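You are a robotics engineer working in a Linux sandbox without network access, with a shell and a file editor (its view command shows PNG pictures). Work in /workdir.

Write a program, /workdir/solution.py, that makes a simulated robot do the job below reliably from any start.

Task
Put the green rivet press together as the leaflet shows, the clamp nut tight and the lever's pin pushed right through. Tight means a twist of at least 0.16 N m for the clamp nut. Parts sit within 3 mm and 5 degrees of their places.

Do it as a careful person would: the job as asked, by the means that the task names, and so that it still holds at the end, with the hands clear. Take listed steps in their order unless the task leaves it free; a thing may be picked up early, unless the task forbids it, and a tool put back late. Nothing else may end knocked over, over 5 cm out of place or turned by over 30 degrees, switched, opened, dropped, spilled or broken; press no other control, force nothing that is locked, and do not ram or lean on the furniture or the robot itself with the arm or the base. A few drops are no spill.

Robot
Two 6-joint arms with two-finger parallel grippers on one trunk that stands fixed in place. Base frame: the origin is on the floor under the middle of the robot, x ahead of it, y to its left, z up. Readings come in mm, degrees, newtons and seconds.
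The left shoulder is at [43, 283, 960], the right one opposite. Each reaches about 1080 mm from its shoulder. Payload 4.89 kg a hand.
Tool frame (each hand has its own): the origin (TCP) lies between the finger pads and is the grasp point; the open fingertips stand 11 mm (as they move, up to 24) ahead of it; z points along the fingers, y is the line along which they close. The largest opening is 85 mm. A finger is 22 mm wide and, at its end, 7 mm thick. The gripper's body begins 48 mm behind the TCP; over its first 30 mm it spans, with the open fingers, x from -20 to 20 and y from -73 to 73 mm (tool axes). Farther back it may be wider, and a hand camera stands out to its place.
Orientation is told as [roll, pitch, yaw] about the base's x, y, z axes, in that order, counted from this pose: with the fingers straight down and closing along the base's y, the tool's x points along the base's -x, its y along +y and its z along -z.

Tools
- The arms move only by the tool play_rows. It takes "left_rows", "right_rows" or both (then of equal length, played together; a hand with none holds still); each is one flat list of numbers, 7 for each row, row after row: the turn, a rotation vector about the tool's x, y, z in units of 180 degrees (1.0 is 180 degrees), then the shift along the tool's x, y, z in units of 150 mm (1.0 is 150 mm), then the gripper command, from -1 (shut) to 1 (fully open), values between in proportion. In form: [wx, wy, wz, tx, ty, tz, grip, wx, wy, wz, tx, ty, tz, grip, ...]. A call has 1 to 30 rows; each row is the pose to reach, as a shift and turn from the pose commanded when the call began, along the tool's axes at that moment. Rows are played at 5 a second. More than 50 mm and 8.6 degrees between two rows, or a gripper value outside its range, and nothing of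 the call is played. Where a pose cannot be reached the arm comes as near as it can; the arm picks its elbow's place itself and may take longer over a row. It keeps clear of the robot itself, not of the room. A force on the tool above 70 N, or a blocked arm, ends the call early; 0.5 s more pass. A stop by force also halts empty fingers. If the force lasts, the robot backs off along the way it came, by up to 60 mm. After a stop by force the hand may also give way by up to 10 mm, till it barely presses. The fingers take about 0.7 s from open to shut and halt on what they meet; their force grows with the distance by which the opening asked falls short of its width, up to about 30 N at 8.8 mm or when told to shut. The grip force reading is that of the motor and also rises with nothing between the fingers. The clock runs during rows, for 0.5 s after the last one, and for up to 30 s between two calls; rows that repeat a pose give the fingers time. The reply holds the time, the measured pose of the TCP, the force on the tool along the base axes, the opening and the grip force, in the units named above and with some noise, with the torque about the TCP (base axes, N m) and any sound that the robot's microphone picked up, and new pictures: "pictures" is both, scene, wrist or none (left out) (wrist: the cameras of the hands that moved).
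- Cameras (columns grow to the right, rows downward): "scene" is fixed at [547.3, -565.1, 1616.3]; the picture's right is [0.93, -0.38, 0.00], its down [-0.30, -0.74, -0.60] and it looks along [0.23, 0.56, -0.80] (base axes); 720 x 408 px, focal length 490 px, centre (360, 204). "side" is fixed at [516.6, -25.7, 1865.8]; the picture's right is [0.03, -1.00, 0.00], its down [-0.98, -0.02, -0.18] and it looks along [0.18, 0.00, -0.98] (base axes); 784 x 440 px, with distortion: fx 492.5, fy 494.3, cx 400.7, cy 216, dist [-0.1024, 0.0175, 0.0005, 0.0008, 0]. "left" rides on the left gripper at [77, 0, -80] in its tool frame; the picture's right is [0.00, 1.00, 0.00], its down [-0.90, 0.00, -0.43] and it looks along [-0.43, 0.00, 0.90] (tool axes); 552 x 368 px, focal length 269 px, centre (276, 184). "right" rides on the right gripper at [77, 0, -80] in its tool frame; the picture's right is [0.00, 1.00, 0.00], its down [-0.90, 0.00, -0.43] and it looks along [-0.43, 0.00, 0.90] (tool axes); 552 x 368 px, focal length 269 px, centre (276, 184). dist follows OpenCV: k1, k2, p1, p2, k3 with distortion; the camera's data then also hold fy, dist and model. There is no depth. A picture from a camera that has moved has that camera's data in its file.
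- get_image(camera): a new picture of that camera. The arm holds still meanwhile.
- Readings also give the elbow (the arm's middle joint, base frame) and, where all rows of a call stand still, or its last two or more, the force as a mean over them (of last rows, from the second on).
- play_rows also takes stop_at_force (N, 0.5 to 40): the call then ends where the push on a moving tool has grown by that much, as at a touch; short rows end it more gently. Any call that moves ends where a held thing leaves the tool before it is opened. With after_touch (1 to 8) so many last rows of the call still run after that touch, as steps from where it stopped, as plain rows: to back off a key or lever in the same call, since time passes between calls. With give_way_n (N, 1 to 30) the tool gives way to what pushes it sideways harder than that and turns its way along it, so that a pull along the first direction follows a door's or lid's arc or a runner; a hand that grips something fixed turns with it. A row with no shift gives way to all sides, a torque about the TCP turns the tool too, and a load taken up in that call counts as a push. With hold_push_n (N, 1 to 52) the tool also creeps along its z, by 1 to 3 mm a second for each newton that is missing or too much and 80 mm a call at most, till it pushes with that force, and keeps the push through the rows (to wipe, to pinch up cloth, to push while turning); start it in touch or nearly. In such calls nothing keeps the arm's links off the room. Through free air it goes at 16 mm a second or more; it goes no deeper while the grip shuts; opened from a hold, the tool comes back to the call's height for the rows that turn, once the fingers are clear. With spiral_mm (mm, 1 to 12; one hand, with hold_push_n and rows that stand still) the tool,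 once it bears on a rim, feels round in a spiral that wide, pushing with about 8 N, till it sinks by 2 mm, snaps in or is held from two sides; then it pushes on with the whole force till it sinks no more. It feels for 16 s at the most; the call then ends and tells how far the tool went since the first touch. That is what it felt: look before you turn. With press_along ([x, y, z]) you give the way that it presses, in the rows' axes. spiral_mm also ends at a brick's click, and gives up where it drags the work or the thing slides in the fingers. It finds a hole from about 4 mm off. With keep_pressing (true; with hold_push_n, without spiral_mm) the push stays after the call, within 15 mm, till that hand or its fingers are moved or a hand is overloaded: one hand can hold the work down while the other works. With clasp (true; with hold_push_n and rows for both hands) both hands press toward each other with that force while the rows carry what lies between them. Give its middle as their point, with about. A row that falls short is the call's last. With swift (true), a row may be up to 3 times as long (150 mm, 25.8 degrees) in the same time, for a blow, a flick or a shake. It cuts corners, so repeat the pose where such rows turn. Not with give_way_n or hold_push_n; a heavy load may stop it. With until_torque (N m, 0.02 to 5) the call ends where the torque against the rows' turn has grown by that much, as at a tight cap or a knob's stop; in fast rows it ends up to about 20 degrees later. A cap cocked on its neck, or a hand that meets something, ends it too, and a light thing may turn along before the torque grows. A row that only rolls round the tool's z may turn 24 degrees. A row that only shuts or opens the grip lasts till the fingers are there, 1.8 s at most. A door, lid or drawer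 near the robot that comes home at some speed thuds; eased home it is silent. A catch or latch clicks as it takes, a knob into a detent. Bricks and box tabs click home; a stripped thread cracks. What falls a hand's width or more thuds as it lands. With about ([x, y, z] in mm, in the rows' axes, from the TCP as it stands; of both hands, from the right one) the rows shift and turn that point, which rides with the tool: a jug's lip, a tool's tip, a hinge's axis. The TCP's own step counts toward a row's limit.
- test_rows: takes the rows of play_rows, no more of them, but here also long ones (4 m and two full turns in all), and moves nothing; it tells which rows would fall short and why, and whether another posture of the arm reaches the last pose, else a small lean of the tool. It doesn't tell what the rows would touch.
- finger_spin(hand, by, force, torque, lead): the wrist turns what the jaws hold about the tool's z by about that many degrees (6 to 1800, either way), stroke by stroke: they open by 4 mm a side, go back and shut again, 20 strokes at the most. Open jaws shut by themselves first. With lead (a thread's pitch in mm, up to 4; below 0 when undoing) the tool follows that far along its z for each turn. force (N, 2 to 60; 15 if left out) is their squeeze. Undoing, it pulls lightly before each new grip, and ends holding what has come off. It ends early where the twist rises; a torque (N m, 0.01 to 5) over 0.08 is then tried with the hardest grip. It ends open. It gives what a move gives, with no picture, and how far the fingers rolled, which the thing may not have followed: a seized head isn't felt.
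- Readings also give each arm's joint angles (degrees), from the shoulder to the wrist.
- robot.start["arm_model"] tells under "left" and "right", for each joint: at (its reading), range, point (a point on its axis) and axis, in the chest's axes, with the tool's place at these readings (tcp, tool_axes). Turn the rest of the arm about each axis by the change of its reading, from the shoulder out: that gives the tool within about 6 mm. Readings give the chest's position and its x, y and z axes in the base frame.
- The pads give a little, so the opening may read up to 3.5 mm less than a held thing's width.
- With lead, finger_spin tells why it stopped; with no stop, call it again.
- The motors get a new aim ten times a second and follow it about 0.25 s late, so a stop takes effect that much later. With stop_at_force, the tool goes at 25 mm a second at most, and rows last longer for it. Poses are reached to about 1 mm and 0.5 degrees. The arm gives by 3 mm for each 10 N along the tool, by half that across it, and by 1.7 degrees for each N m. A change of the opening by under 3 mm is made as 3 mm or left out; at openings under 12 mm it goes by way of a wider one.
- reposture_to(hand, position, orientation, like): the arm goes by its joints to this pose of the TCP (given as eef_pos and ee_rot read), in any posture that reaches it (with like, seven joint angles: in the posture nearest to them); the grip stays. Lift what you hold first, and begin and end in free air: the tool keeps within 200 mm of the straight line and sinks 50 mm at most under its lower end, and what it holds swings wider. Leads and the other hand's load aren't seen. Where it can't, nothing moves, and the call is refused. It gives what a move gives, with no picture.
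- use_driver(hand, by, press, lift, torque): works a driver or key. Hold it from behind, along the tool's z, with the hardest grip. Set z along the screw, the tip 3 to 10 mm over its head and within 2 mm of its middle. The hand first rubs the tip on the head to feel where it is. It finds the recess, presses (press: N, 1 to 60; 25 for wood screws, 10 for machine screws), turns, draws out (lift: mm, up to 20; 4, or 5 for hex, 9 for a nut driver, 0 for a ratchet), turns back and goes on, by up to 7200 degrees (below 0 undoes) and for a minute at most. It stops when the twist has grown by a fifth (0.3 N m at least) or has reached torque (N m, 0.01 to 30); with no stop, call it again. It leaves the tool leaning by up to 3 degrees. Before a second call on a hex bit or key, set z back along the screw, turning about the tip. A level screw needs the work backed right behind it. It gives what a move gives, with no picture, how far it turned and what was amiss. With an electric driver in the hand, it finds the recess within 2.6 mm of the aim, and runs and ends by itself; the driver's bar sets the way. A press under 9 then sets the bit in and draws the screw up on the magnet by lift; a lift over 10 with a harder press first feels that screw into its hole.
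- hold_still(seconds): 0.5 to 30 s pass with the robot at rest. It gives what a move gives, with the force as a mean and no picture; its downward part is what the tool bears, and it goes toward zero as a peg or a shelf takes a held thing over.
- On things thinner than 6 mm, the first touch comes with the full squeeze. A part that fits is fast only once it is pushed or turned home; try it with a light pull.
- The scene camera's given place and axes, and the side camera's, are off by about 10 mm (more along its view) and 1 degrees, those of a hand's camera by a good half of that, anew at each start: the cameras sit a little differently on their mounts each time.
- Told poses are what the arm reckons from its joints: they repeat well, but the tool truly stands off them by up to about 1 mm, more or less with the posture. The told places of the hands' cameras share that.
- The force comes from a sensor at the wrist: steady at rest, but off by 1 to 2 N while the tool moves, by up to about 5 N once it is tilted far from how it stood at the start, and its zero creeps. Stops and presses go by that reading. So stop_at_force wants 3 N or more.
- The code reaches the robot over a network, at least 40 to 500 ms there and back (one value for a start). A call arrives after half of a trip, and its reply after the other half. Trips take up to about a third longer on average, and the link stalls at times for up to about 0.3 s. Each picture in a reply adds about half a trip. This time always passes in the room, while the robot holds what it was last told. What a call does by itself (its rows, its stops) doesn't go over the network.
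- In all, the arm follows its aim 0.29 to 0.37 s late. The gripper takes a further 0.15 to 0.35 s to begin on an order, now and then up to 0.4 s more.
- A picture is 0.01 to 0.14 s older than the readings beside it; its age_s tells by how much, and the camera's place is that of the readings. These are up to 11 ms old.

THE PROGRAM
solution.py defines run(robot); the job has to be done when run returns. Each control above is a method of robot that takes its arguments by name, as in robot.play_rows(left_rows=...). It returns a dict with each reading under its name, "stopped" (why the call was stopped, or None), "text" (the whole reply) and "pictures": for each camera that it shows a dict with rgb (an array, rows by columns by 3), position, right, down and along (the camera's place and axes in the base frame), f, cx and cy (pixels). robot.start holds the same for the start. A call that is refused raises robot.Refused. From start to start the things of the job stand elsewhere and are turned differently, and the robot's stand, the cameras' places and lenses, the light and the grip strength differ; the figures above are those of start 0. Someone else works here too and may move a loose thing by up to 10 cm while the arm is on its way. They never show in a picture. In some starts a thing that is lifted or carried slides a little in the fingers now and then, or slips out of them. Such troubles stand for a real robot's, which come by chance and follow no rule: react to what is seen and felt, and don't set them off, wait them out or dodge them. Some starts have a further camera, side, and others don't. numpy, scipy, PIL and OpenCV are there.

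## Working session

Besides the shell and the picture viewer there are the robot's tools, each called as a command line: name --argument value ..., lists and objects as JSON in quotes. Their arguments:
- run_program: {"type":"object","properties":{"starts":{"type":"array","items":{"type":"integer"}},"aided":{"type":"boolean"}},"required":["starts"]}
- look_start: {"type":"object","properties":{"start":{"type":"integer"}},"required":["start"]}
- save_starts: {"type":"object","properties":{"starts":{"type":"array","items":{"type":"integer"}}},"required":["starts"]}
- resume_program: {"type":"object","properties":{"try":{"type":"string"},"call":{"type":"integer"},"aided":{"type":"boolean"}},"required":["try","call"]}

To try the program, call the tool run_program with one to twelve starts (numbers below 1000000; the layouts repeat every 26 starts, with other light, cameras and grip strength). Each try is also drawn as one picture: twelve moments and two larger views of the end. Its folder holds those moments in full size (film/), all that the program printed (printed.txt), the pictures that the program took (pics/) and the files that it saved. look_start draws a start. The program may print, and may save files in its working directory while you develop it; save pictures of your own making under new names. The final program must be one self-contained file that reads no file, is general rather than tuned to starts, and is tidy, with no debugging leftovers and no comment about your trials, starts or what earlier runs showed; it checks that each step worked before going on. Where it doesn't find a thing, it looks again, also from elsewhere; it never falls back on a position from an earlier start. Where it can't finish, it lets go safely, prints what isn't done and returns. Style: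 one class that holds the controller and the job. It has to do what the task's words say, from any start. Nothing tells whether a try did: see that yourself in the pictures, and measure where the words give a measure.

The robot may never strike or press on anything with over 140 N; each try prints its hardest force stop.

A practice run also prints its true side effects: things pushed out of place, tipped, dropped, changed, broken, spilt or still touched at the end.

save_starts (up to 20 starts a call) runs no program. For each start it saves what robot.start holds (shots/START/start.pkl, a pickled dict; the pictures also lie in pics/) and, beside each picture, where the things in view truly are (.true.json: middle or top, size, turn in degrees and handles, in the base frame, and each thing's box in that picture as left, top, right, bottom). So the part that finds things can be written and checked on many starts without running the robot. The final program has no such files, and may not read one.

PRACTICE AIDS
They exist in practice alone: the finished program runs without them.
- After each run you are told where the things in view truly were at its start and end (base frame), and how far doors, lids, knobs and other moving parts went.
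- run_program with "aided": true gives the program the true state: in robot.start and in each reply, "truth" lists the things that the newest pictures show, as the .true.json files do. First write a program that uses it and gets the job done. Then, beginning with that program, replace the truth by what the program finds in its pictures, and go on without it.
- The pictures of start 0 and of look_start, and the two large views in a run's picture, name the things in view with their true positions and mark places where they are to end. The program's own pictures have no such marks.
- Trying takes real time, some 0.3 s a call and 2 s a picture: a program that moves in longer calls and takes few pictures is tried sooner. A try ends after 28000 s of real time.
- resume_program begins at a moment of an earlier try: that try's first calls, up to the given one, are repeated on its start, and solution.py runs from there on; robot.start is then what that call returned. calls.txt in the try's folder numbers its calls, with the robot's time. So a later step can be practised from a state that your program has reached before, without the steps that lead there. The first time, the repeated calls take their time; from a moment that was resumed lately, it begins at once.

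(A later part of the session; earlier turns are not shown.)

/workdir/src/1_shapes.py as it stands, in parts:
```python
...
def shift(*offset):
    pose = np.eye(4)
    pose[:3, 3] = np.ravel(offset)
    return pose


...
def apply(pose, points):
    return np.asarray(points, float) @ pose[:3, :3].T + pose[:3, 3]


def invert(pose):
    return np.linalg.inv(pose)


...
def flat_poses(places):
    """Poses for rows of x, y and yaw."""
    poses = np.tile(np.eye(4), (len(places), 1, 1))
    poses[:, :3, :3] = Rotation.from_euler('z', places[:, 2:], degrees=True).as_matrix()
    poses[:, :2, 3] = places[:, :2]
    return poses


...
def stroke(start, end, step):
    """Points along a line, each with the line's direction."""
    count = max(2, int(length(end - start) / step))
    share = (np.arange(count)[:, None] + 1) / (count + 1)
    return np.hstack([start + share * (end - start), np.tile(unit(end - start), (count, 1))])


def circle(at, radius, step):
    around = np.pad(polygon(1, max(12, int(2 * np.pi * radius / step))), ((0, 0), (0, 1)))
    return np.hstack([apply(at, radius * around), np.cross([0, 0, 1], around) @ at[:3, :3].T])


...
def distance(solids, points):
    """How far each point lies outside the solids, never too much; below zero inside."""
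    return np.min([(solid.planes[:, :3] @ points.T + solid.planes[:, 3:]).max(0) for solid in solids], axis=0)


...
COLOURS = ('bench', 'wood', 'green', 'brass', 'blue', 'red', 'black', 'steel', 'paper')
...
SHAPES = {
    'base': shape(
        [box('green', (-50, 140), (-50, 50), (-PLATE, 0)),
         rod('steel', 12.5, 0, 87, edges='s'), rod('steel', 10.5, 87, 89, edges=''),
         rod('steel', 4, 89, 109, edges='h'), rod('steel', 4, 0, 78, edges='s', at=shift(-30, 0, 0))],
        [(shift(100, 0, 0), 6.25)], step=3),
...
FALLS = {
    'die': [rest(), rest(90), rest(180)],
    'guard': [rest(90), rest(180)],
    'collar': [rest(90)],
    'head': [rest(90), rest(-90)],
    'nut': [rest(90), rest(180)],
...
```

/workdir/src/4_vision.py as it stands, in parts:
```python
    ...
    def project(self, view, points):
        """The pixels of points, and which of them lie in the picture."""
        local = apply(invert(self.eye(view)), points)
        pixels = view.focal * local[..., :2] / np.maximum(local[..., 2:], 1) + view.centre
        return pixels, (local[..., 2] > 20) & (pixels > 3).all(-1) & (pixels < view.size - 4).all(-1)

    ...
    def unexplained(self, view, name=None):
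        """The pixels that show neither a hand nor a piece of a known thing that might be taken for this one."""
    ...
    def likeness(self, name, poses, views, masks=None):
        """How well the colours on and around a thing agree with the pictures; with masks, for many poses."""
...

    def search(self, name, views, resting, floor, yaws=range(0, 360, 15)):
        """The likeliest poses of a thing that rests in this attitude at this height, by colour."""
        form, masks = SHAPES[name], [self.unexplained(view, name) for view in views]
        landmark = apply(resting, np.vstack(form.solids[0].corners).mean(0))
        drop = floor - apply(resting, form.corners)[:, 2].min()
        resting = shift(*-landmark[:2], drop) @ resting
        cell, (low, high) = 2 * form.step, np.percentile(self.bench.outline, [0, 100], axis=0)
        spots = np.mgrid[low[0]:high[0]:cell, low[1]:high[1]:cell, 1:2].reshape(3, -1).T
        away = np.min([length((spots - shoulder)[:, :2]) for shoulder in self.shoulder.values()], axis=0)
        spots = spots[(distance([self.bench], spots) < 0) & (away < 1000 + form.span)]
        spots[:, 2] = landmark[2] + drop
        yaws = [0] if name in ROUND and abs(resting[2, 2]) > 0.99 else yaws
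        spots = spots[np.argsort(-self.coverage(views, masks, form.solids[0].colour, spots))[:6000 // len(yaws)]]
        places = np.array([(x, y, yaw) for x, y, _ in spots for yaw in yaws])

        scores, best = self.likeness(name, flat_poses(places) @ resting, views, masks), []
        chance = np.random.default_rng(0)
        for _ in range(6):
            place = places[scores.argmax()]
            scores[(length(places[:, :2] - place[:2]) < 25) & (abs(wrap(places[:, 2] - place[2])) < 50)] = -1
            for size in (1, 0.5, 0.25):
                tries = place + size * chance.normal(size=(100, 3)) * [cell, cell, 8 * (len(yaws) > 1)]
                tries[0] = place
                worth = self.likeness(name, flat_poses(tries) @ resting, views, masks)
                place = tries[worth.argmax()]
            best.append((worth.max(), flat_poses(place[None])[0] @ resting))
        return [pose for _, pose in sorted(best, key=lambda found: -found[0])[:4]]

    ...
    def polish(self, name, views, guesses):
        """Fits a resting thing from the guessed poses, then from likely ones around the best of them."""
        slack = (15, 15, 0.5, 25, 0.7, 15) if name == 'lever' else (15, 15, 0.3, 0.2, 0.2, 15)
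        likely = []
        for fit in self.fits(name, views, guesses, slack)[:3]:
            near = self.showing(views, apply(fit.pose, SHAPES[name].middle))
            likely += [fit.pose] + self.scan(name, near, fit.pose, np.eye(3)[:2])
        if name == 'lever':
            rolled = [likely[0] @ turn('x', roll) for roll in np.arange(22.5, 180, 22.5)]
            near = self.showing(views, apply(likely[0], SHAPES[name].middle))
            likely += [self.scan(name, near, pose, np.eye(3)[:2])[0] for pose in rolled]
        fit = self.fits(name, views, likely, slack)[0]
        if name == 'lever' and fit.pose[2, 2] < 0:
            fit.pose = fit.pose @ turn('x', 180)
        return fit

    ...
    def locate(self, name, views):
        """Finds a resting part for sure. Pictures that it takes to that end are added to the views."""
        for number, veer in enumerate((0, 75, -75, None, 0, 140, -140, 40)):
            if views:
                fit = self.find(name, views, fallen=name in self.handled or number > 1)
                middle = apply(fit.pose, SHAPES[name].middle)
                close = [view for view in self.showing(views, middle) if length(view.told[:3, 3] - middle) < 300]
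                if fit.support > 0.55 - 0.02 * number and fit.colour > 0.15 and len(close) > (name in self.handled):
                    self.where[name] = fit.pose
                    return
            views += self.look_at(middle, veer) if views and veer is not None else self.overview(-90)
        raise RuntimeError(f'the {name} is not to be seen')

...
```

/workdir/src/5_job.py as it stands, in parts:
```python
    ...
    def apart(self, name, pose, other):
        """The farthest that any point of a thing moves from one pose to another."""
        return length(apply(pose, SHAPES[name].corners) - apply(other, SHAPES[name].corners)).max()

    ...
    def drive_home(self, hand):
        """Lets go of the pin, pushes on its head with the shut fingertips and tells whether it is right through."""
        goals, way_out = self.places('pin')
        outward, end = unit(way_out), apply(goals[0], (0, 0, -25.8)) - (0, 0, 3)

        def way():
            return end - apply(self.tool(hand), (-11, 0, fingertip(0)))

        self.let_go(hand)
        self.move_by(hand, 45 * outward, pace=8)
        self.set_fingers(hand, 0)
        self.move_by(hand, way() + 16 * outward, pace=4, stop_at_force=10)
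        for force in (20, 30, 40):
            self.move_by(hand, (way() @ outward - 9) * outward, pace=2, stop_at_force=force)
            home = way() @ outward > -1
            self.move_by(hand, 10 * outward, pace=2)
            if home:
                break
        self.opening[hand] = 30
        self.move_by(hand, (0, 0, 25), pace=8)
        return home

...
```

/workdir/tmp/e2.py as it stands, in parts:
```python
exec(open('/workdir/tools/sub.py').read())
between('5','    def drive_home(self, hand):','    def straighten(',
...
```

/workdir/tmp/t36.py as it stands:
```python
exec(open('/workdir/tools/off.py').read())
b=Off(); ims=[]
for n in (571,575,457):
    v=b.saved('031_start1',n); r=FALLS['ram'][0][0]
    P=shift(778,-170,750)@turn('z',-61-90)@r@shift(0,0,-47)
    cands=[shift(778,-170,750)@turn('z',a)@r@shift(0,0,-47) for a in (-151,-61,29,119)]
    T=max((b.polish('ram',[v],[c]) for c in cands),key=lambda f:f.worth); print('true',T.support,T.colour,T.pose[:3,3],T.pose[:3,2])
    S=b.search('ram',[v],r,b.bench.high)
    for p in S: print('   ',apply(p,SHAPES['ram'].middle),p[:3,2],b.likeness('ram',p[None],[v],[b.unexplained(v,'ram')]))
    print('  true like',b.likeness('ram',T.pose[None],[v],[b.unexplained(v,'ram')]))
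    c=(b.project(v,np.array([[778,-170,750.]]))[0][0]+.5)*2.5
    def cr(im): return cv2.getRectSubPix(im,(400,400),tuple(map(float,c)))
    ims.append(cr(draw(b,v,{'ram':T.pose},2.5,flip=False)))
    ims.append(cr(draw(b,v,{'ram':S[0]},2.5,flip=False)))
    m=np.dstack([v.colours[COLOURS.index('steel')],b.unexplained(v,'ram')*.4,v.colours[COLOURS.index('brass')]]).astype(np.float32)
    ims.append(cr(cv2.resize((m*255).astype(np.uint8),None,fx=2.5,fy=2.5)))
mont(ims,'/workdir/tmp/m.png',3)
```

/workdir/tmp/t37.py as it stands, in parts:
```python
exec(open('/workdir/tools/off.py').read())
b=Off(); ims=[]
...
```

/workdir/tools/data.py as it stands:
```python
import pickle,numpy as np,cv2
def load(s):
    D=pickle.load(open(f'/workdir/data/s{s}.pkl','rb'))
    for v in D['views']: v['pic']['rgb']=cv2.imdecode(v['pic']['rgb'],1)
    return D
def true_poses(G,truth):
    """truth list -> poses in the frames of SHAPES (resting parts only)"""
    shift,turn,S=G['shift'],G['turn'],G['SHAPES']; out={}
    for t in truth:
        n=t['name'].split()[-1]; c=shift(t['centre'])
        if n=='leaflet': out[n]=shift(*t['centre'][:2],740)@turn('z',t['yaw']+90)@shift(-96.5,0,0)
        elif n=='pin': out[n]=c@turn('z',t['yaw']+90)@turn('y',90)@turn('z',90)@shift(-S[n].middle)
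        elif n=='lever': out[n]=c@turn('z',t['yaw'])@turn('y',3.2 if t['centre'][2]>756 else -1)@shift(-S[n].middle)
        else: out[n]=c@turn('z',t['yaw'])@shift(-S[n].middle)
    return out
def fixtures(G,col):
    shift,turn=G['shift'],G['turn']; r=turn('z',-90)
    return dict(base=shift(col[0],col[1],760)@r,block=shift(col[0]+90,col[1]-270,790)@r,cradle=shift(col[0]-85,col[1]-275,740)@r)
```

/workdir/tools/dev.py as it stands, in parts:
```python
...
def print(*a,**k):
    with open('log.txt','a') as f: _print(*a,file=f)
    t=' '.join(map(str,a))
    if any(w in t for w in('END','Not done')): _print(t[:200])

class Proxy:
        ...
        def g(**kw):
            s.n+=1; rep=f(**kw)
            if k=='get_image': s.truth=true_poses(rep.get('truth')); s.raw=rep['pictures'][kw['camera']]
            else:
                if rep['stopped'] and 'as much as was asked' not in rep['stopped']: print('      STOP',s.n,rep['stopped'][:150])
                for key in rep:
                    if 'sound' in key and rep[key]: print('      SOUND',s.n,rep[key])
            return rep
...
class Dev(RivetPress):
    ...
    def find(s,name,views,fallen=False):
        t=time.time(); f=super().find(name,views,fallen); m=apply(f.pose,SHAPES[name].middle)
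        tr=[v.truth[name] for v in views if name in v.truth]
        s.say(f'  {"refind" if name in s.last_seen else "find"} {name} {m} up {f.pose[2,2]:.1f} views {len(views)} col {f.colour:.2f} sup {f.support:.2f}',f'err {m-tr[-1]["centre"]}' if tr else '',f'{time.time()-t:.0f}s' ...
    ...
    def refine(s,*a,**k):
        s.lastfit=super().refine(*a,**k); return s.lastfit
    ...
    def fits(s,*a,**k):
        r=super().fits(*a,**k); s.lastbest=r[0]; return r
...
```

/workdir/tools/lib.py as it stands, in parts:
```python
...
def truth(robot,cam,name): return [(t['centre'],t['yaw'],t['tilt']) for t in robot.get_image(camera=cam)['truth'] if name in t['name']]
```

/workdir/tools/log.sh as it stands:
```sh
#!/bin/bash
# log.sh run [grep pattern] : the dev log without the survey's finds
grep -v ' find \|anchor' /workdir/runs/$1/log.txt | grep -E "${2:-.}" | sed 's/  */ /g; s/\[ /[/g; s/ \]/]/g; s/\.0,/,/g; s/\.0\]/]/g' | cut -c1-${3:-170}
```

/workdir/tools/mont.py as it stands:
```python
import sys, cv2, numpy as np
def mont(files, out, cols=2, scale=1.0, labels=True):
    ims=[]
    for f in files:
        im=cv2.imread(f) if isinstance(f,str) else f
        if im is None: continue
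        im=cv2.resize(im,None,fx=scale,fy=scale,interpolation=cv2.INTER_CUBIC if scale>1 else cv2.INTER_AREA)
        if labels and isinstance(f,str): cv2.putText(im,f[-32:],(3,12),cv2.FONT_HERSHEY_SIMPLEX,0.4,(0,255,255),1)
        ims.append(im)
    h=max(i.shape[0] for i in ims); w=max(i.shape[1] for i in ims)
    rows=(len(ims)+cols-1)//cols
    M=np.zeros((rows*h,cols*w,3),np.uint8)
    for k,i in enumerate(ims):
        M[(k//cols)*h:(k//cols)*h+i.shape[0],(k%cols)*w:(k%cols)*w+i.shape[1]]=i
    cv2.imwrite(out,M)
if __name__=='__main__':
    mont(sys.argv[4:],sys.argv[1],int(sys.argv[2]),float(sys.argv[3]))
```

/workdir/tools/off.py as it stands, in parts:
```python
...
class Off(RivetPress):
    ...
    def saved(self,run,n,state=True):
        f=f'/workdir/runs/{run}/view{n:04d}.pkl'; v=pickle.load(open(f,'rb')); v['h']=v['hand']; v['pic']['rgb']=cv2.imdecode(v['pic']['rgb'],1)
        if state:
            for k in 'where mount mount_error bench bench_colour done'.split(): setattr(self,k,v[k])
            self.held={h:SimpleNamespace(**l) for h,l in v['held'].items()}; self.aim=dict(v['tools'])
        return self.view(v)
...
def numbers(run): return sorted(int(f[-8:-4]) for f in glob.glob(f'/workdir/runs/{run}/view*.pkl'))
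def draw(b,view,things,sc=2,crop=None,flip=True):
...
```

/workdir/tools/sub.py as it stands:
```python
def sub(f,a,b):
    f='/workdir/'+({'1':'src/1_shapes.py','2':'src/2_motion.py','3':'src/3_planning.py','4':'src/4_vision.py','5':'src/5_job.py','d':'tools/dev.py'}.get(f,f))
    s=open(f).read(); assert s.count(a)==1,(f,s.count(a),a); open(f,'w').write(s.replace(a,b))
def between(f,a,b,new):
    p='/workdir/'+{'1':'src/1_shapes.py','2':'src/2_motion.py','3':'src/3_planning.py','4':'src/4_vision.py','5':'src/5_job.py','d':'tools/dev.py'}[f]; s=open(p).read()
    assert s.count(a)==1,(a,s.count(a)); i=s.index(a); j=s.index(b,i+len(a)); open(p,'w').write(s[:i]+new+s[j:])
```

```bash
cd /workdir; tools/log.sh 033_start0 '.' | tail -50
```

```text
[467 1145s] plan lever right cost 3.9 open 28 w 10 pick [704.5 -204.3 781.] yaw -270 lean 20 -> [788.4 -57.9 930.3] yaw 89 lean 13 0s
[473 1161s] polish lever col 0.42 sup 0.83 err [0.1 0.4 0.6] true [705, -210, 758] yaw -90 tilt 3
[476 1166s] polish lever col 0.40 sup 0.80 err [-0. 0.6 0.8] true [705, -210, 758] yaw -90 tilt 3
[482 1176s] hold lever gap 9.9 shift [1.1 0.2 -0.3] turn [-0. 0.9 0.2] sup 0.74 err [0.4 -0.2 1.3] true [705, -210, 803] yaw -90 tilt 3
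[490 1193s] ACROSS lever [769.2, 21.5, 977] [0.3, -55.3, -30.3] 10s
[492 1193s] head [-1. 0.3 59.5] [0. 0.6 -0.6] sup 0.50 err [-0.4 1.1 -0.3] true [790, 61, 866] yaw -91 tilt 1
[492 1193s] hold lever gap 9.9 shift [0.5 0.3 1.] turn [-0. 0.6 0.2] sup 0.57 err [-0.8 1.2 -0.3] true [788, -93, 915] yaw -91 tilt 3
[493 1197s] correct lever 1.36 [0.3 -0.5 -0.7] [-0.3 0.1 0.2]
[495 1197s] head [-1. -0.6 59.6] [0.1 0.4 -0.2] sup 0.51 err [-1. 1.3 -0.1] true [790, 61, 866] yaw -91 tilt 1
[495 1197s] hold lever gap 9.9 shift [-0.2 0.1 0.4] turn [-0. -0.2 0.] sup 0.63 err [-1. 1.1 -0.2] true [789, -93, 914] yaw -90 tilt 3
[496 1201s] correct lever 1.59 [-0.2 -0.2 0.9] [-0.3 -0.1 0.1]
[498 1201s] head [-0.8 0.9 60.3] [0.1 0.5 -0.9] sup 0.53 err [-0.1 1. 0.6] true [790, 61, 866] yaw -91 tilt 1
[498 1201s] hold lever gap 9.9 shift [-0.1 0. 0.] turn [-0. -0. 0.] sup 0.64 err [-0.1 1.9 -0.7] true [788, -94, 915] yaw -90 tilt 4
[499 1205s] correct lever 2.11 [-0.8 -0.4 0.9] [0.2 0.1 -0.6]
[501 1205s] head [-1. -0.3 59.6] [0. 0.4 -0.3] sup 0.53 err [-0.8 1.2 -0.1] true [790, 61, 866] yaw -91 tilt 1
[501 1205s] hold lever gap 9.9 shift [0. -0. 0.1] turn [-0. 0. 0.] sup 0.67 err [-0.5 1.3 -0.5] true [787, -94, 916] yaw -91 tilt 3
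[502 1209s] correct lever 2.54 [1.2 0.5 -1.] [-0.1 -0.3 0.5]
[505 1213s] head [-0.9 -0.4 59.6] [0. 0.3 -0.3] sup 0.50 err [-0.9 1.2 0.] true [790, 61, 866] yaw -91 tilt 1
[505 1213s] hold lever gap 9.9 shift [-0.4 -0. 0.] turn [-0. -0.2 0.] sup 0.71 err [-0. 1.7 -0.1] true [789, -66, 908] yaw -90 tilt 3
[505 1213s] push lever 0.4 [0.5, 0.1, -3.1]
[506 1217s] correct lever 1.33 [-0.8 -0. 0.4] [-0.3 0.1 0.1]
[508 1217s] head [-1. -0.9 59.5] [0.1 0.3 -0.1] sup 0.46 err [-1.3 1.2 -0.1] true [790, 61, 866] yaw -91 tilt 1
[508 1217s] hold lever gap 9.9 shift [-0.1 0. 0.2] turn [-0. -0. 0.] sup 0.70 err [-0.1 2.4 -0.9] true [788, -66, 909] yaw -90 tilt 4
[509 1221s] correct lever 1.21 [0.1 -0.8 0.1] [-0. -0.2 0.3]
[513 1228s] head [-0.4 0.8 60.] [-0. 0.7 -0.9] sup 0.72 err [1. 0.4 0.1] true [789, 61, 866] yaw -91 tilt 1
[513 1228s] hold pin gap 17.9 shift [-0.1 0.3 0.] turn [0. 0. 0.] sup 0.86 err [0.6 0.8 1.] true [739, 37, 901] yaw -90 tilt 89
[514 1229s] correct pin 1.35 [1. 0.3 -0.5] [-0. -0.1 -0.7]
[515 1229s] head [-0.4 0.5 60.2] [0.1 0.6 -1.1] sup 0.72 err [0.4 0.4 0.3] true [789, 61, 866] yaw -91 tilt 1
[515 1229s] hold pin gap 17.9 shift [-0.1 0.3 0.] turn [0. 0. 0.] sup 0.86 err [0.1 0.1 0.8] true [741, 38, 900] yaw -91 tilt 90
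[516 1231s] correct pin 1.69 [-1.1 0.3 1.1] [0. 0.3 -0.5]
[517 1231s] head [-0.4 0.6 60.1] [0.1 0.6 -1.] sup 0.73 err [0.6 0.4 0.3] true [789, 61, 866] yaw -91 tilt 1
[517 1231s] hold pin gap 17.9 shift [-0.1 0.3 -0.] turn [0. 0. 0.] sup 0.86 err [-0.2 0.4 0.6] true [740, 38, 901] yaw -91 tilt 89
[518 1233s] correct pin 0.59 [0.3 -0.4 0.] [-0. -0.2 0.2]
[526 1249s] head [-0. 0.9 60.4] [0. 0.4 2.] sup 0.73 err [-0.1 1.2 0.7] true [792, 60, 866] yaw -88 tilt 1
[526 1249s] hold pin gap 17.9 shift [0.4 0.5 -0.3] turn [0. -0. -0.] sup 0.80 err [-0.3 0.6 0.9] true [783, 36, 901] yaw -90 tilt 89
[526 1249s] push pin PECKS 16.1 6.4 -4.5 [-6.9, -0.9, 0.5]
[528 1252s] pinned True [-1.1 -0.3 0.2] [5.9, 3.2, -3.5]
[533 1264s] home False [1.2 2.8 -25.6] [-2, -2.3, 0.5]
[537 1268s] head [0.1 0.8 60.2] [0.1 0.4 1.8] sup 0.72 err [-0.3 1.1 0.5] true [792, 60, 866] yaw -88 tilt 1
[537 1268s] hold lever gap 9.9 shift [0.4 -0.1 -1.1] turn [0. -0.4 0.] sup 0.68 err [0. 1.5 1.2] true [790, -67, 906] yaw -91 tilt 3
[540 1271s] head [0.1 0.8 59.9] [0.1 0.1 0.7] sup 0.58 err [-0.1 1.4 0.5] true [791, 60, 866] yaw -89 tilt 1
[540 1271s] hold lever gap 9.9 shift [0.2 0. -0.1] turn [0. 0. 0.] sup 0.72 err [-0.6 1.2 0.3] true [790, -67, 907] yaw -90 tilt 3
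[543 1275s] head [0.1 0.7 60.] [0.1 0.2 0.3] sup 0.67 err [0.6 1.2 0.4] true [790, 60, 866] yaw -90 tilt 1
[543 1275s] hold lever gap 9.9 shift [0. -0.1 -0.1] turn [0. -0.1 -0.1] sup 0.69 err [-0. 1.3 0.5] true [790, -67, 907] yaw -90 tilt 3
[546 1279s] head [0.1 0.6 60.1] [0.1 0.3 0.1] sup 0.64 err [0.3 1.2 0.5] true [790, 60, 866] yaw -90 tilt 1
[546 1279s] hold lever gap 9.9 shift [-0.1 -0. 0.1] turn [0. -0. -0.] sup 0.69 err [-0.3 1.1 0.4] true [789, -67, 907] yaw -90 tilt 3
[551 1288s] head [0.1 0.5 60.2] [0.1 0.4 0.] sup 0.72 err [0.1 1.1 0.5] true [790, 60, 866] yaw -90 tilt 1
[551 1288s] sits lever True [-0.4 -0.5 -0.1] sup 0.76 col 0.44 err [0. 1.4 0.3] true [789, -67, 898] yaw -90 tilt 2
The press is put together.
[558 1306s] END cpu 35
```

```bash
cd /workdir; export OMP_NUM_THREADS=1 OPENBLAS_NUM_THREADS=1; python - <<'EOF'
exec(open('/workdir/tools/sub.py').read())
sub('5','home = way() @ outward > -1','home = way() @ outward > -2')
EOF
python tmp/t36.py; tools/log.sh 031_start1 'refind|LOSE|TROUBLE|STEP' 200 | tail -45
```

```text
true 0.6079294671630224 0.4996426010688689 [ 795.9 -213.5  745.7] [-0.4  0.9  0.1]
    [584.9 -19.7 750.6] [0.5 0.9 0.1] [0.7]
    [ 766.2 -176.   750.6] [0.  1.  0.1] [0.5]
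    [575.6 -39.3 750.6] [ 1.  -0.1  0.1] [0.5]
    [ 776.2 -162.9  750.6] [ 0.3 -0.9  0.1] [0.4]
  true like [0.5]
true 0.5051961334378423 0.3988577766368352 [ 793.2 -214.4  745.7] [-0.4  0.9  0.1]
    [596.6  -2.3 750.6] [0.5 0.9 0.1] [0.6]
    [574.7 -22.8 750.6] [0.9 0.5 0.1] [0.6]
    [579.  -29.9 750.6] [ 1.  -0.   0.1] [0.5]
    [ 765.9 -177.   750.6] [-0.   1.   0.1] [0.5]
  true like [0.4]
true 0.5286636902172057 0.3575568622641469 [ 799.2 -212.5  745.7] [-0.5  0.9  0.1]
    [582.5 -25.7 750.6] [0.5 0.9 0.1] [0.6]
    [ 761.8 -177.3  750.6] [0.1 1.  0.1] [0.6]
    [ 779.8 -170.7  750.6] [-0.4  0.9  0.1] [0.5]
    [ 758.2 -214.2  750.6] [0.2 1.  0.1] [0.5]
  true like [0.3]
[637 1875s] refind ram [741.8 -178.2 787.1] up 1.0 views 2 col 0.22 sup 0.37 err [-36.2 -8.2 37.1] 6s
[641 1888s] refind ram [764.2 -165.4 750.6] up 0.1 views 3 col 0.20 sup 0.35 err [-13.8 4.6 0.6] 8s
[644 1904s] refind ram [828.9 -62.2 806.9] up 1.0 views 4 col 0.45 sup 0.32 err [50.9 107.8 56.9] 8s
[672 1973s] refind ram [609.8 -520.8 787.1] up -1.0 views 10 col 0.27 sup 0.35 err [-168.2 -350.8 37.1] 16s
[677 2001s] refind ram [605.5 238.5 807.1] up 1.0 views 11 col 0.19 sup 0.35 err [-172.5 408.5 57.1] 18s
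[683 2033s] refind ram [829. -62.3 807.] up 1.0 views 12 col 0.22 sup 0.33 err [51. 107.7 57.] 21s
[689 2071s] refind ram [1080.7 -179.9 750.5] up 0.1 views 13 col 0.48 sup 0.47 err [302.7 -9.9 0.5] 22s
[694 2104s] TROUBLE RuntimeError('the ram is not to be seen') ['fit', 'fetch', 'bring_near', 'locate']
[708 2133s] refind ram [742.9 -177.7 787.1] up 1.0 views 1 col 0.17 sup 0.34 err [-35.1 -7.7 37.1] 4s
[712 2142s] refind ram [764.1 -164.9 750.6] up 0.1 views 2 col 0.19 sup 0.38 err [-13.9 5.1 0.6] 8s
[715 2156s] refind ram [618.6 -297.6 750.6] up 0.1 views 3 col 0.46 sup 0.32 err [-159.4 -127.6 0.6] 10s
[718 2174s] refind ram [598.7 -324.3 787.] up -1.0 views 4 col 0.15 sup 0.56 err [-179.3 -154.3 37.] 12s
[747 2246s] refind ram [609.6 -534.8 787.1] up -1.0 views 10 col 0.35 sup 0.39 err [-168.4 -364.8 37.1] 20s
[752 2278s] refind ram [776.2 -169.7 750.8] up 0.1 views 11 col 0.35 sup 0.38 err [-1.8 0.3 0.8] 22s
[757 2311s] refind ram [775.3 -184.3 750.6] up 0.1 views 12 col 0.25 sup 0.35 err [-2.7 -14.3 0.6] 23s
[761 2347s] refind ram [598.5 -323.5 787.1] up -1.0 views 13 col 0.20 sup 0.36 err [-179.5 -153.5 37.1] 26s
[765 2383s] TROUBLE RuntimeError('the ram is not to be seen') ['fit', 'fetch', 'bring_near', 'locate']
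[779 2413s] refind ram [776.7 -170.9 750.7] up 0.1 views 1 col 0.33 sup 0.39 err [-1.3 -0.9 0.7] 5s
[782 2422s] refind ram [763.8 -165.1 750.6] up 0.1 views 2 col 0.19 sup 0.37 err [-14.2 4.9 0.6] 9s
[786 2438s] refind ram [618.6 -308.8 750.6] up 0.1 views 3 col 0.74 sup 0.28 err [-159.4 -138.8 0.6] 10s
[789 2456s] refind ram [769.4 -150.1 750.3] up 0.1 views 4 col 0.26 sup 0.37 err [-8.6 19.9 0.3] 14s
[816 2528s] refind ram [609.1 -540.2 787.1] up -1.0 views 10 col 0.33 sup 0.39 err [-168.9 -370.2 37.1] 21s
[821 2561s] refind ram [772. -156.5 750.7] up 0.1 views 11 col 0.36 sup 0.37 err [-6. 13.5 0.7] 23s
[827 2597s] refind ram [829.8 -63.7 807.1] up 1.0 views 12 col 0.24 sup 0.37 err [51.8 106.3 57.1] 25s
[831 2635s] refind ram [1088.5 -182.1 750.6] up 0.1 views 13 col 0.56 sup 0.38 err [310.5 -12.1 0.6] 25s
[835 2670s] TROUBLE RuntimeError('the ram is not to be seen') ['fit', 'fetch', 'bring_near', 'locate']
[850 2700s] refind ram [764.1 -165.4 750.6] up 0.1 views 1 col 0.17 sup 0.37 err [-13.9 4.6 0.6] 5s
[853 2709s] refind ram [744.6 -177.1 787.1] up 1.0 views 2 col 0.15 sup 0.38 err [-33.4 -7.1 37.1] 9s
[856 2724s] refind ram [764.5 -165.4 750.6] up 0.1 views 3 col 0.20 sup 0.37 err [-13.5 4.6 0.6] 11s
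[859 2742s] refind ram [621.9 -308.5 770.6] up 0.1 views 4 col 0.64 sup 0.29 err [-156.1 -138.5 20.6] 11s
[887 2814s] refind ram [609.3 -514.5 787.1] up -1.0 views 10 col 0.28 sup 0.34 err [-168.7 -344.5 37.1] 22s
[893 2849s] refind ram [764.5 -165.5 750.6] up 0.1 views 11 col 0.19 sup 0.37 err [-13.5 4.5 0.6] 25s
[898 2884s] refind ram [828. -61.1 807.4] up 1.0 views 12 col 0.23 sup 0.40 err [50. 108.9 57.4] 26s
[904 2925s] refind ram [1103.4 -219.5 750.7] up 0.1 views 13 col 0.40 sup 0.41 err [325.4 -49.5 0.7] 26s
[909 2963s] TROUBLE RuntimeError('the ram is not to be seen') ['fit', 'fetch', 'bring_near', 'locate']
[922 2991s] refind ram [762. -165.9 750.6] up 0.1 views 1 col 0.18 sup 0.39 err [-16. 4.1 0.6] 5s
[925 3000s] refind ram [775.3 -189.9 750.6] up 0.1 views 2 col 0.26 sup 0.32 err [-2.7 -19.9 0.6] 9s
[928 3014s] refind ram [631. -330.4 770.6] up 0.1 views 3 col 0.73 sup 0.29 err [-147. -160.4 20.6] 9s
[933 3035s] refind ram [771. -173.3 750.6] up 0.1 views 4 col 0.20 sup 0.44 err [-7. -3.3 0.6] 13s
[962 3109s] refind ram [822.7 -51.2 807.1] up 1.0 views 10 col 0.27 sup 0.34 err [44.7 118.8 57.1] 20s
[966 3136s] refind ram [822.7 -46.1 807.2] up 1.0 views 11 col 0.23 sup 0.41 err [44.7 123.9 57.2] 20s
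[969 3165s] refind ram [823.6 -41.7 807.1] up 1.0 views 12 col 0.21 sup 0.49 err [45.6 128.3 57.1] 21s
[969 3165s] TROUBLE RuntimeError('no hand can take the ram from where it lies') ['logged', 'fit', 'fetch', 'bring_near']
[971 3201s] TROUBLE RuntimeError('no hand can take the ram from where it lies') ['logged', 'fit', 'fetch', 'bring_near']
[973 3227s] TROUBLE RuntimeError('no hand can take the ram from where it lies') ['logged', 'fit', 'fetch', 'bring_near']
```

View /workdir/tmp/m.png

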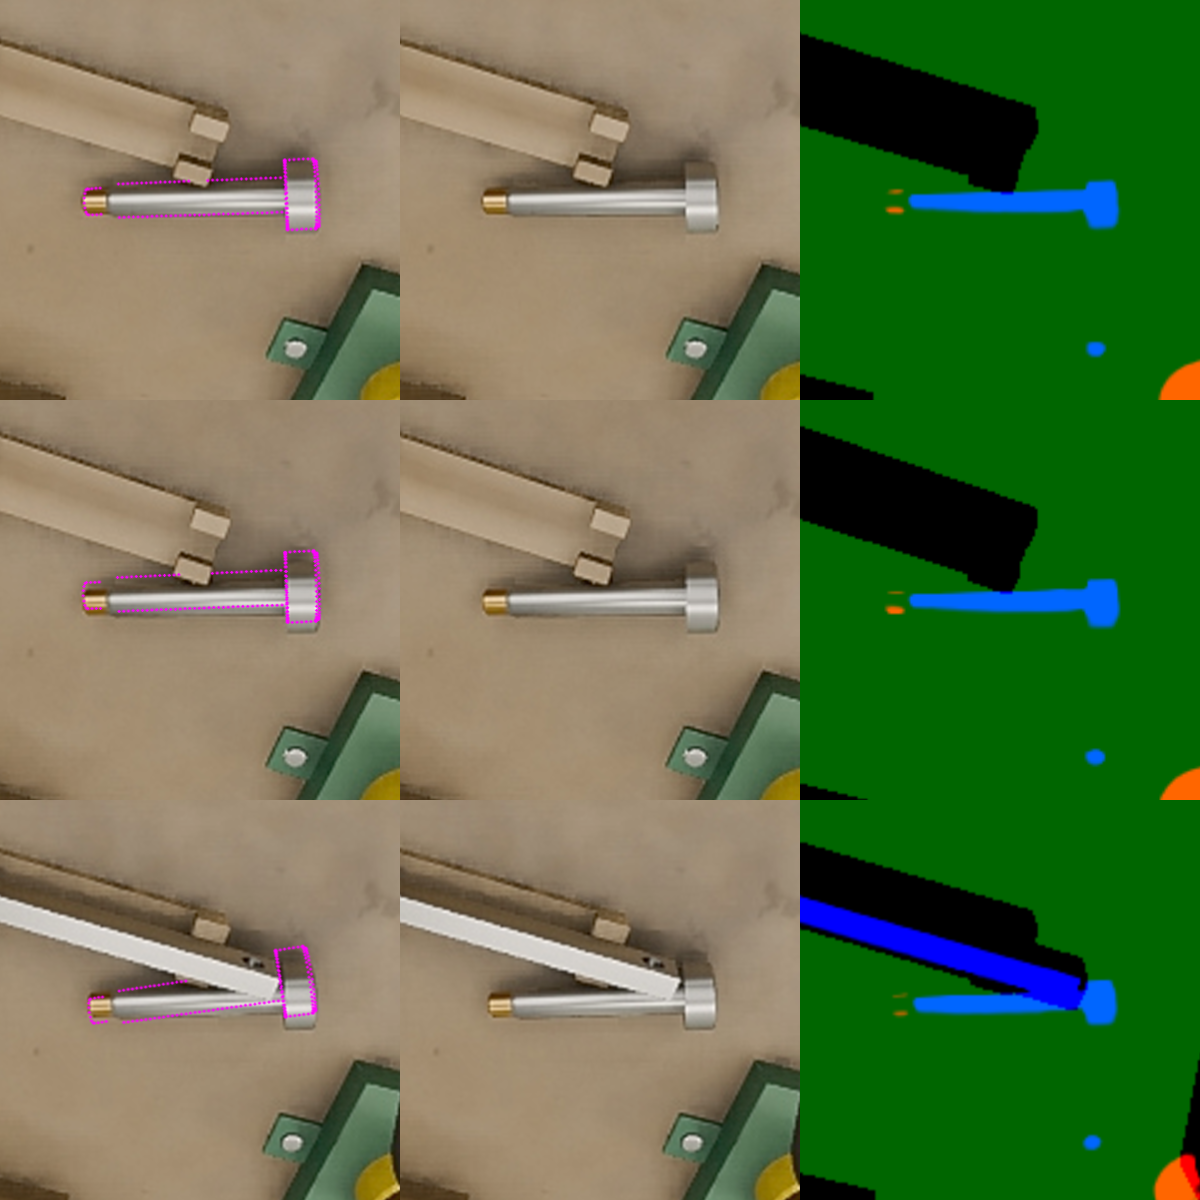

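```bash
cd /workdir; export OMP_NUM_THREADS=1 OPENBLAS_NUM_THREADS=1; cat > tmp/t38.py <<'EOF'
exec(open('/workdir/tools/off.py').read())
b=Off(); ims=[]
ns=numbers('031_start1'); print([n for n in ns if 440<n<700])
for n in (571,641):
    v=b.saved('031_start1',n); r=FALLS['ram'][0][0]
    S=b.search('ram',[v],r,b.bench.high)
    im=draw(b,v,{'ram':S[0]},1.3,flip=False)
    o=b.bench.corners[1]; P=np.vstack([stroke(p,q,8)[:,:3] for p,q in zip(o,np.roll(o,1,0))]); uv,ok=b.project(v,P)
    for q in uv[ok]*1.3: cv2.circle(im,tuple(q.astype(int)),1,(0,0,255),-1)
    ims.append(im)
    m=np.dstack([v.colours[COLOURS.index('steel')],b.unexplained(v,'ram')*.4,v.colours[COLOURS.index('brass')]]).astype(np.float32)
    ims.append(cv2.resize((m*255).astype(np.uint8),None,fx=1.3,fy=1.3))
print(b.bench.outline)
mont(ims,'/workdir/tmp/m.png',2)
EOF
python tmp/t38.py
```

```text
[446, 449, 454, 457, 460, 463, 466, 470, 473, 476, 479, 482, 485, 489, 493, 496, 499, 502, 508, 511, 514, 520, 523, 527, 530, 537, 542, 549, 554, 566, 571, 575, 578, 581, 587, 590, 593, 598, 601, 604, 608, 612, 616, 620, 628, 631, 634, 637, 641, 644, 650, 654, 659, 666, 669, 672, 677, 683, 689, 694]
[[ 620. -640.]
 [1330. -640.]
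 [1330.  640.]
 [ 620.  640.]]
```

View /workdir/tmp/m.png

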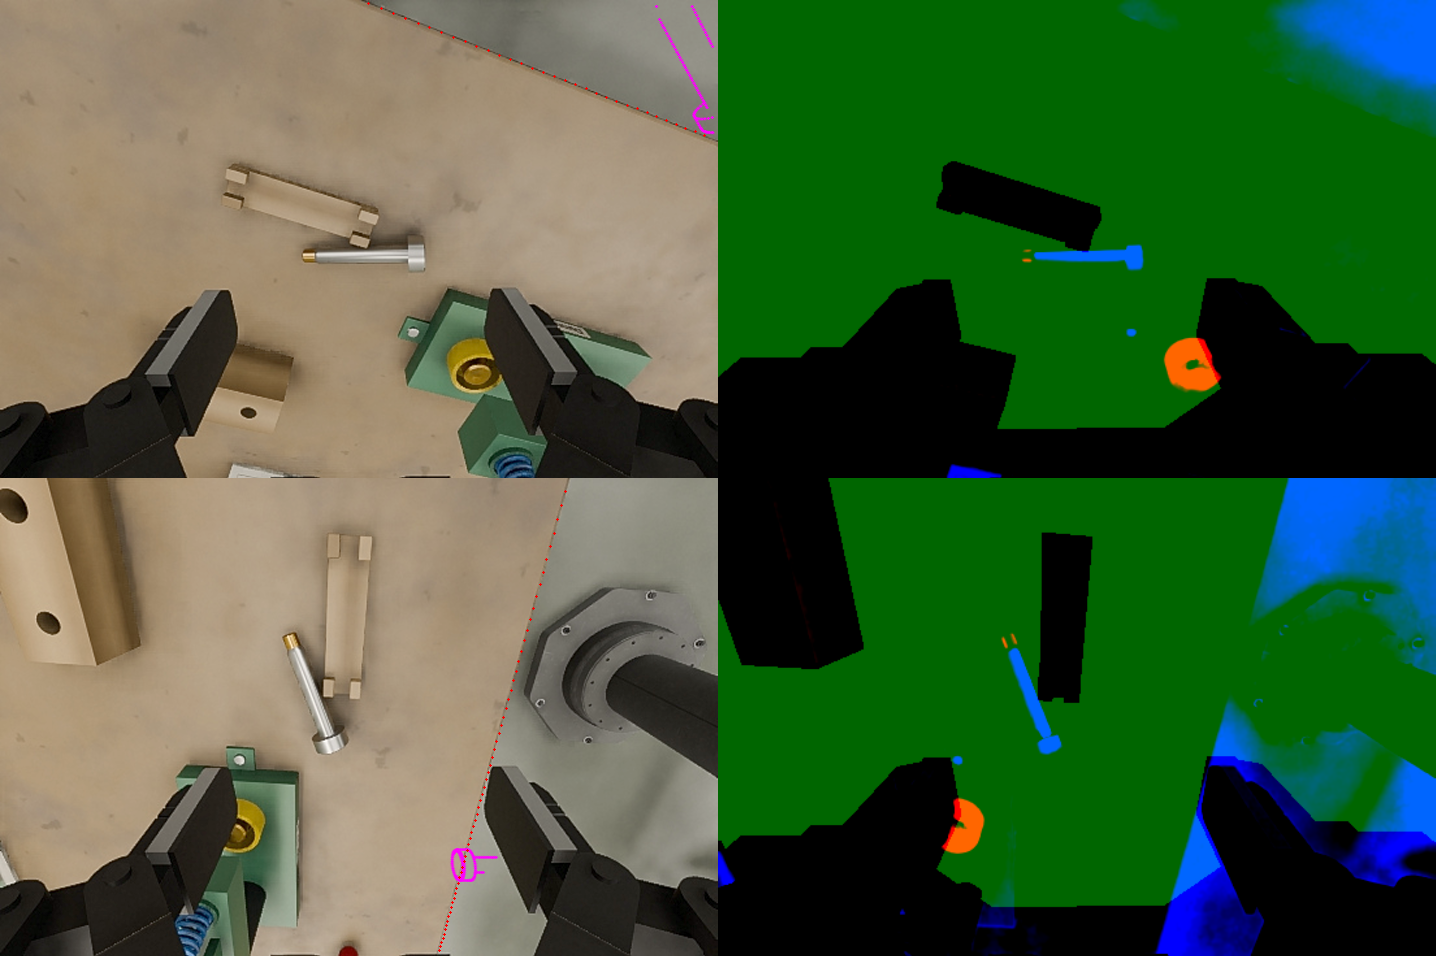

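```bash
cd /workdir; export OMP_NUM_THREADS=1 OPENBLAS_NUM_THREADS=1; cat > tmp/t39.py <<'EOF'
exec(open('/workdir/tools/off.py').read())
b=Off(); ims=[]
r=FALLS['ram'][0][0]
vs=[b.saved('031_start1',n) for n in (571,575,637,641,644,677,683)]
best=None
ch=np.random.default_rng(0); pl=np.array([778,-170,-151-180+0.]); 
def P(p): 
    T=flat_poses(p)@r@shift(0,0,-47); T[:,2,3]+=b.bench.high-apply(T[0],SHAPES['ram'].corners)[:,2].min(); return T
masks=[b.unexplained(v,'ram') for v in vs]
c=np.array([[778,-170,a] for a in range(0,360,5)],float); pl=c[b.likeness('ram',P(c),vs,masks).argmax()]
for s in (2,1,.5,.25):
    t=pl+s*ch.normal(size=(100,3)); t[0]=pl; w=b.likeness('ram',P(t),vs,masks); pl=t[w.argmax()]
print(pl,w.max()); T=P(pl[None])[0]
for v in vs:
    f=b.refine('ram',T,[v],[.01]*6,reaches=(1.5,)); g=b.fits('ram',[v],[T],(15,15,.3,.2,.2,15))[0]
    print(f'{f.support:.2f} col {b.likeness("ram",T[None],[v])[0]:.2f} -> {g.support:.2f} {g.colour:.2f} moved {b.apart("ram",T,g.pose):.1f}', v.truth['ram']['centre'])
    ims.append(draw(b,v,{'ram':T},3,crop=360,flip=False))
mont(ims,'/workdir/tmp/m.png',4)
EOF
python tmp/t39.py
```

```text
[ 776.5 -171.   202.3] 0.5806795342512742
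0.56 col 0.51 -> 0.50 0.41 moved 3.3 [778.0, -170.0, 750.0]
0.56 col 0.51 -> 0.48 0.39 moved 2.9 [778.0, -170.0, 750.0]
0.59 col 0.54 -> 0.53 0.51 moved 1.7 [778.0, -170.0, 750.0]
0.45 col 0.56 -> 0.55 0.55 moved 1.1 [778.0, -170.0, 750.0]
0.45 col 0.40 -> 0.32 0.40 moved 8.1 [778.0, -170.0, 750.0]
0.00 col 0.00 -> 0.00 0.00 moved 0.0 [778.0, -170.0, 750.0]
0.00 col 0.00 -> 0.00 0.00 moved 0.0 [778.0, -170.0, 750.0]
```

View /workdir/tmp/m.png

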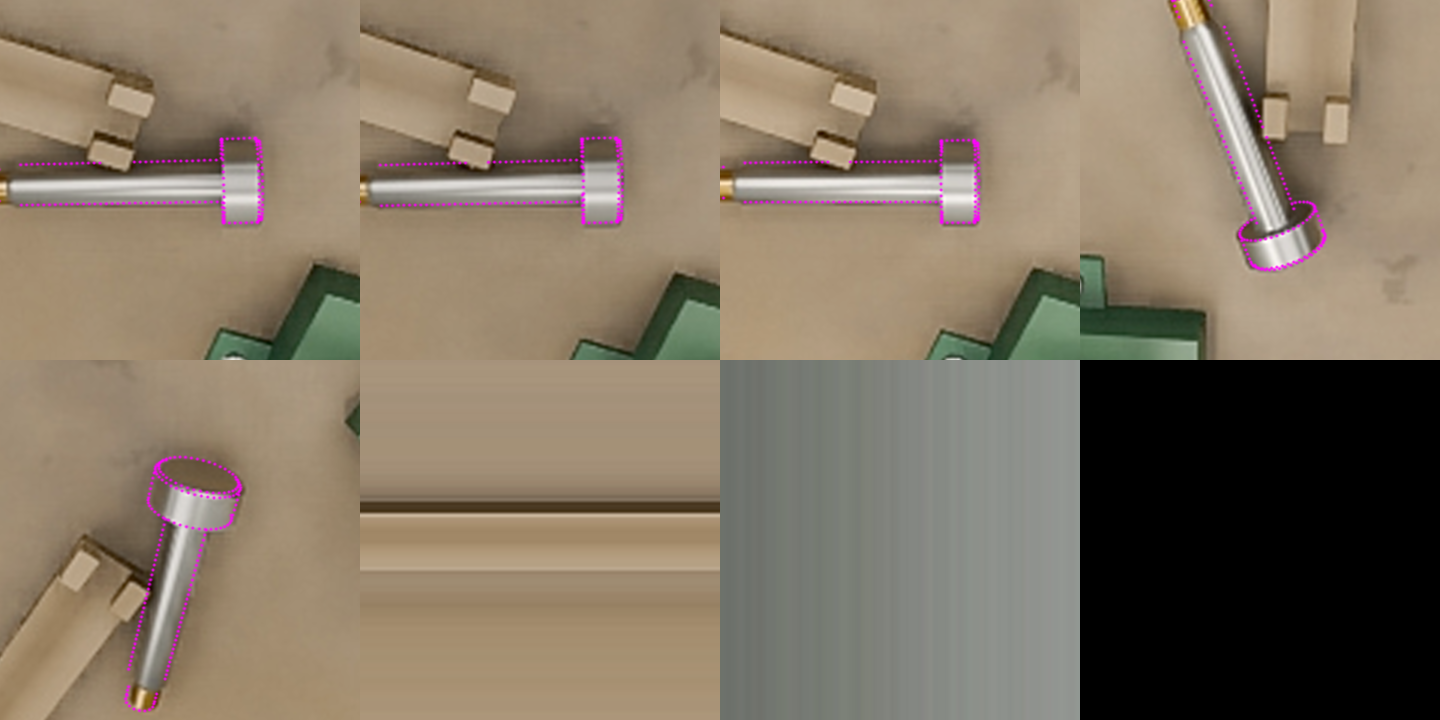

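```bash
cd /workdir; export OMP_NUM_THREADS=1 OPENBLAS_NUM_THREADS=1; cat > tmp/e3.py <<'EOF'
exec(open('/workdir/tools/sub.py').read())
sub('4','''    def search(self, name, views, resting''','''    def footing(self, name, poses, floor):
        """The share of a lying thing that would, at each pose, be over the bench and clear of all else."""
        skin = np.random.default_rng(0).permutation(SHAPES[name].skin[:, :3])[:12]
        points = (skin @ np.swapaxes(poses[:, :3, :3], 1, 2) + poses[:, None, :3, 3]).reshape(-1, 3)
        points[:, 2] = floor + 4
        clear = distance([self.bench], points * [1, 1, 0.5]) < 0
        for other, pose in self.where.items():
            clear &= distance(SHAPES[other].solids, apply(invert(pose), points)) > 0
        return clear.reshape(len(poses), -1).mean(1)

    def search(self, name, views, resting''')
sub('4','''        places = np.array([(x, y, yaw) for x, y, _ in spots for yaw in yaws])

        scores, best = self.likeness(name, flat_poses(places) @ resting, views, masks), []
        chance = np.random.default_rng(0)
''','''        places = np.array([(x, y, yaw) for x, y, _ in spots for yaw in yaws])

        def judge(tried):
            poses = flat_poses(tried) @ resting
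            footing = self.footing(name, poses, floor) if abs(resting[2, 2]) < 0.9 else 1
            return self.likeness(name, poses, views, masks) * footing ** 2

        scores, best, chance = judge(places), [], np.random.default_rng(0)
''')
sub('4','''                worth = self.likeness(name, flat_poses(tries) @ resting, views, masks)
''','''                worth = judge(tries)
''')
sub('4','''        fit = self.fits(name, views, likely, slack)[0]
''','''        fits = self.fits(name, views, likely, slack) + self.fits(name, views, guesses[:2], np.multiply(slack, 0.01))
        fit = max(fits, key=lambda fit: fit.worth)
''')
sub('4','''                if fit.support > 0.55 - 0.02 * number and fit.colour > 0.15 and len(close) > (name in self.handled):
''','''                clear = fit.support > 0.55 or (number > 1 and fit.worth > 0.11)
                if clear and fit.colour > 0.15 and len(close) > (name in self.handled):
''')
EOF
python tmp/e3.py; cat > tmp/t40.py <<'EOF'
exec(open('/workdir/tools/off.py').read())
b=Off(); ims=[]
for ns in ((571,),(457,),(634,637),(634,637,641),(634,637,641,644),(634,637,641,644,650,654,659,666,669,672)):
    vs=[b.saved('031_start1',n) for n in ns]; b.where.pop('ram',None); t=time.time()
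    f=b.find('ram',vs,True); print(ns,apply(f.pose,SHAPES['ram'].middle),f.pose[:3,2],f'{f.support:.2f} {f.colour:.2f} {f.worth:.3f} {time.time()-t:.0f}s')
EOF
python tmp/t40.py
```

```text
(571,) [ 777.  -170.6  750.6] [-0.4  0.9  0.1] 0.60 0.49 0.211 6s
(457,) [ 779.  -171.4  750.6] [-0.4  0.9  0.1] 0.47 0.51 0.136 6s
(634, 637) [ 776.6 -170.7  750.6] [-0.3  0.9  0.1] 0.65 0.54 0.265 11s
(634, 637, 641) [ 776.8 -170.6  750.5] [-0.4  0.9  0.1] 0.63 0.59 0.269 14s
(634, 637, 641, 644) [ 776.8 -170.6  750.5] [-0.4  0.9  0.1] 0.62 0.56 0.256 16s
(634, 637, 641, 644, 650, 654, 659, 666, 669, 672) [ 776.8 -170.6  750.5] [-0.4  0.9  0.1] 0.62 0.52 0.240 26s
```

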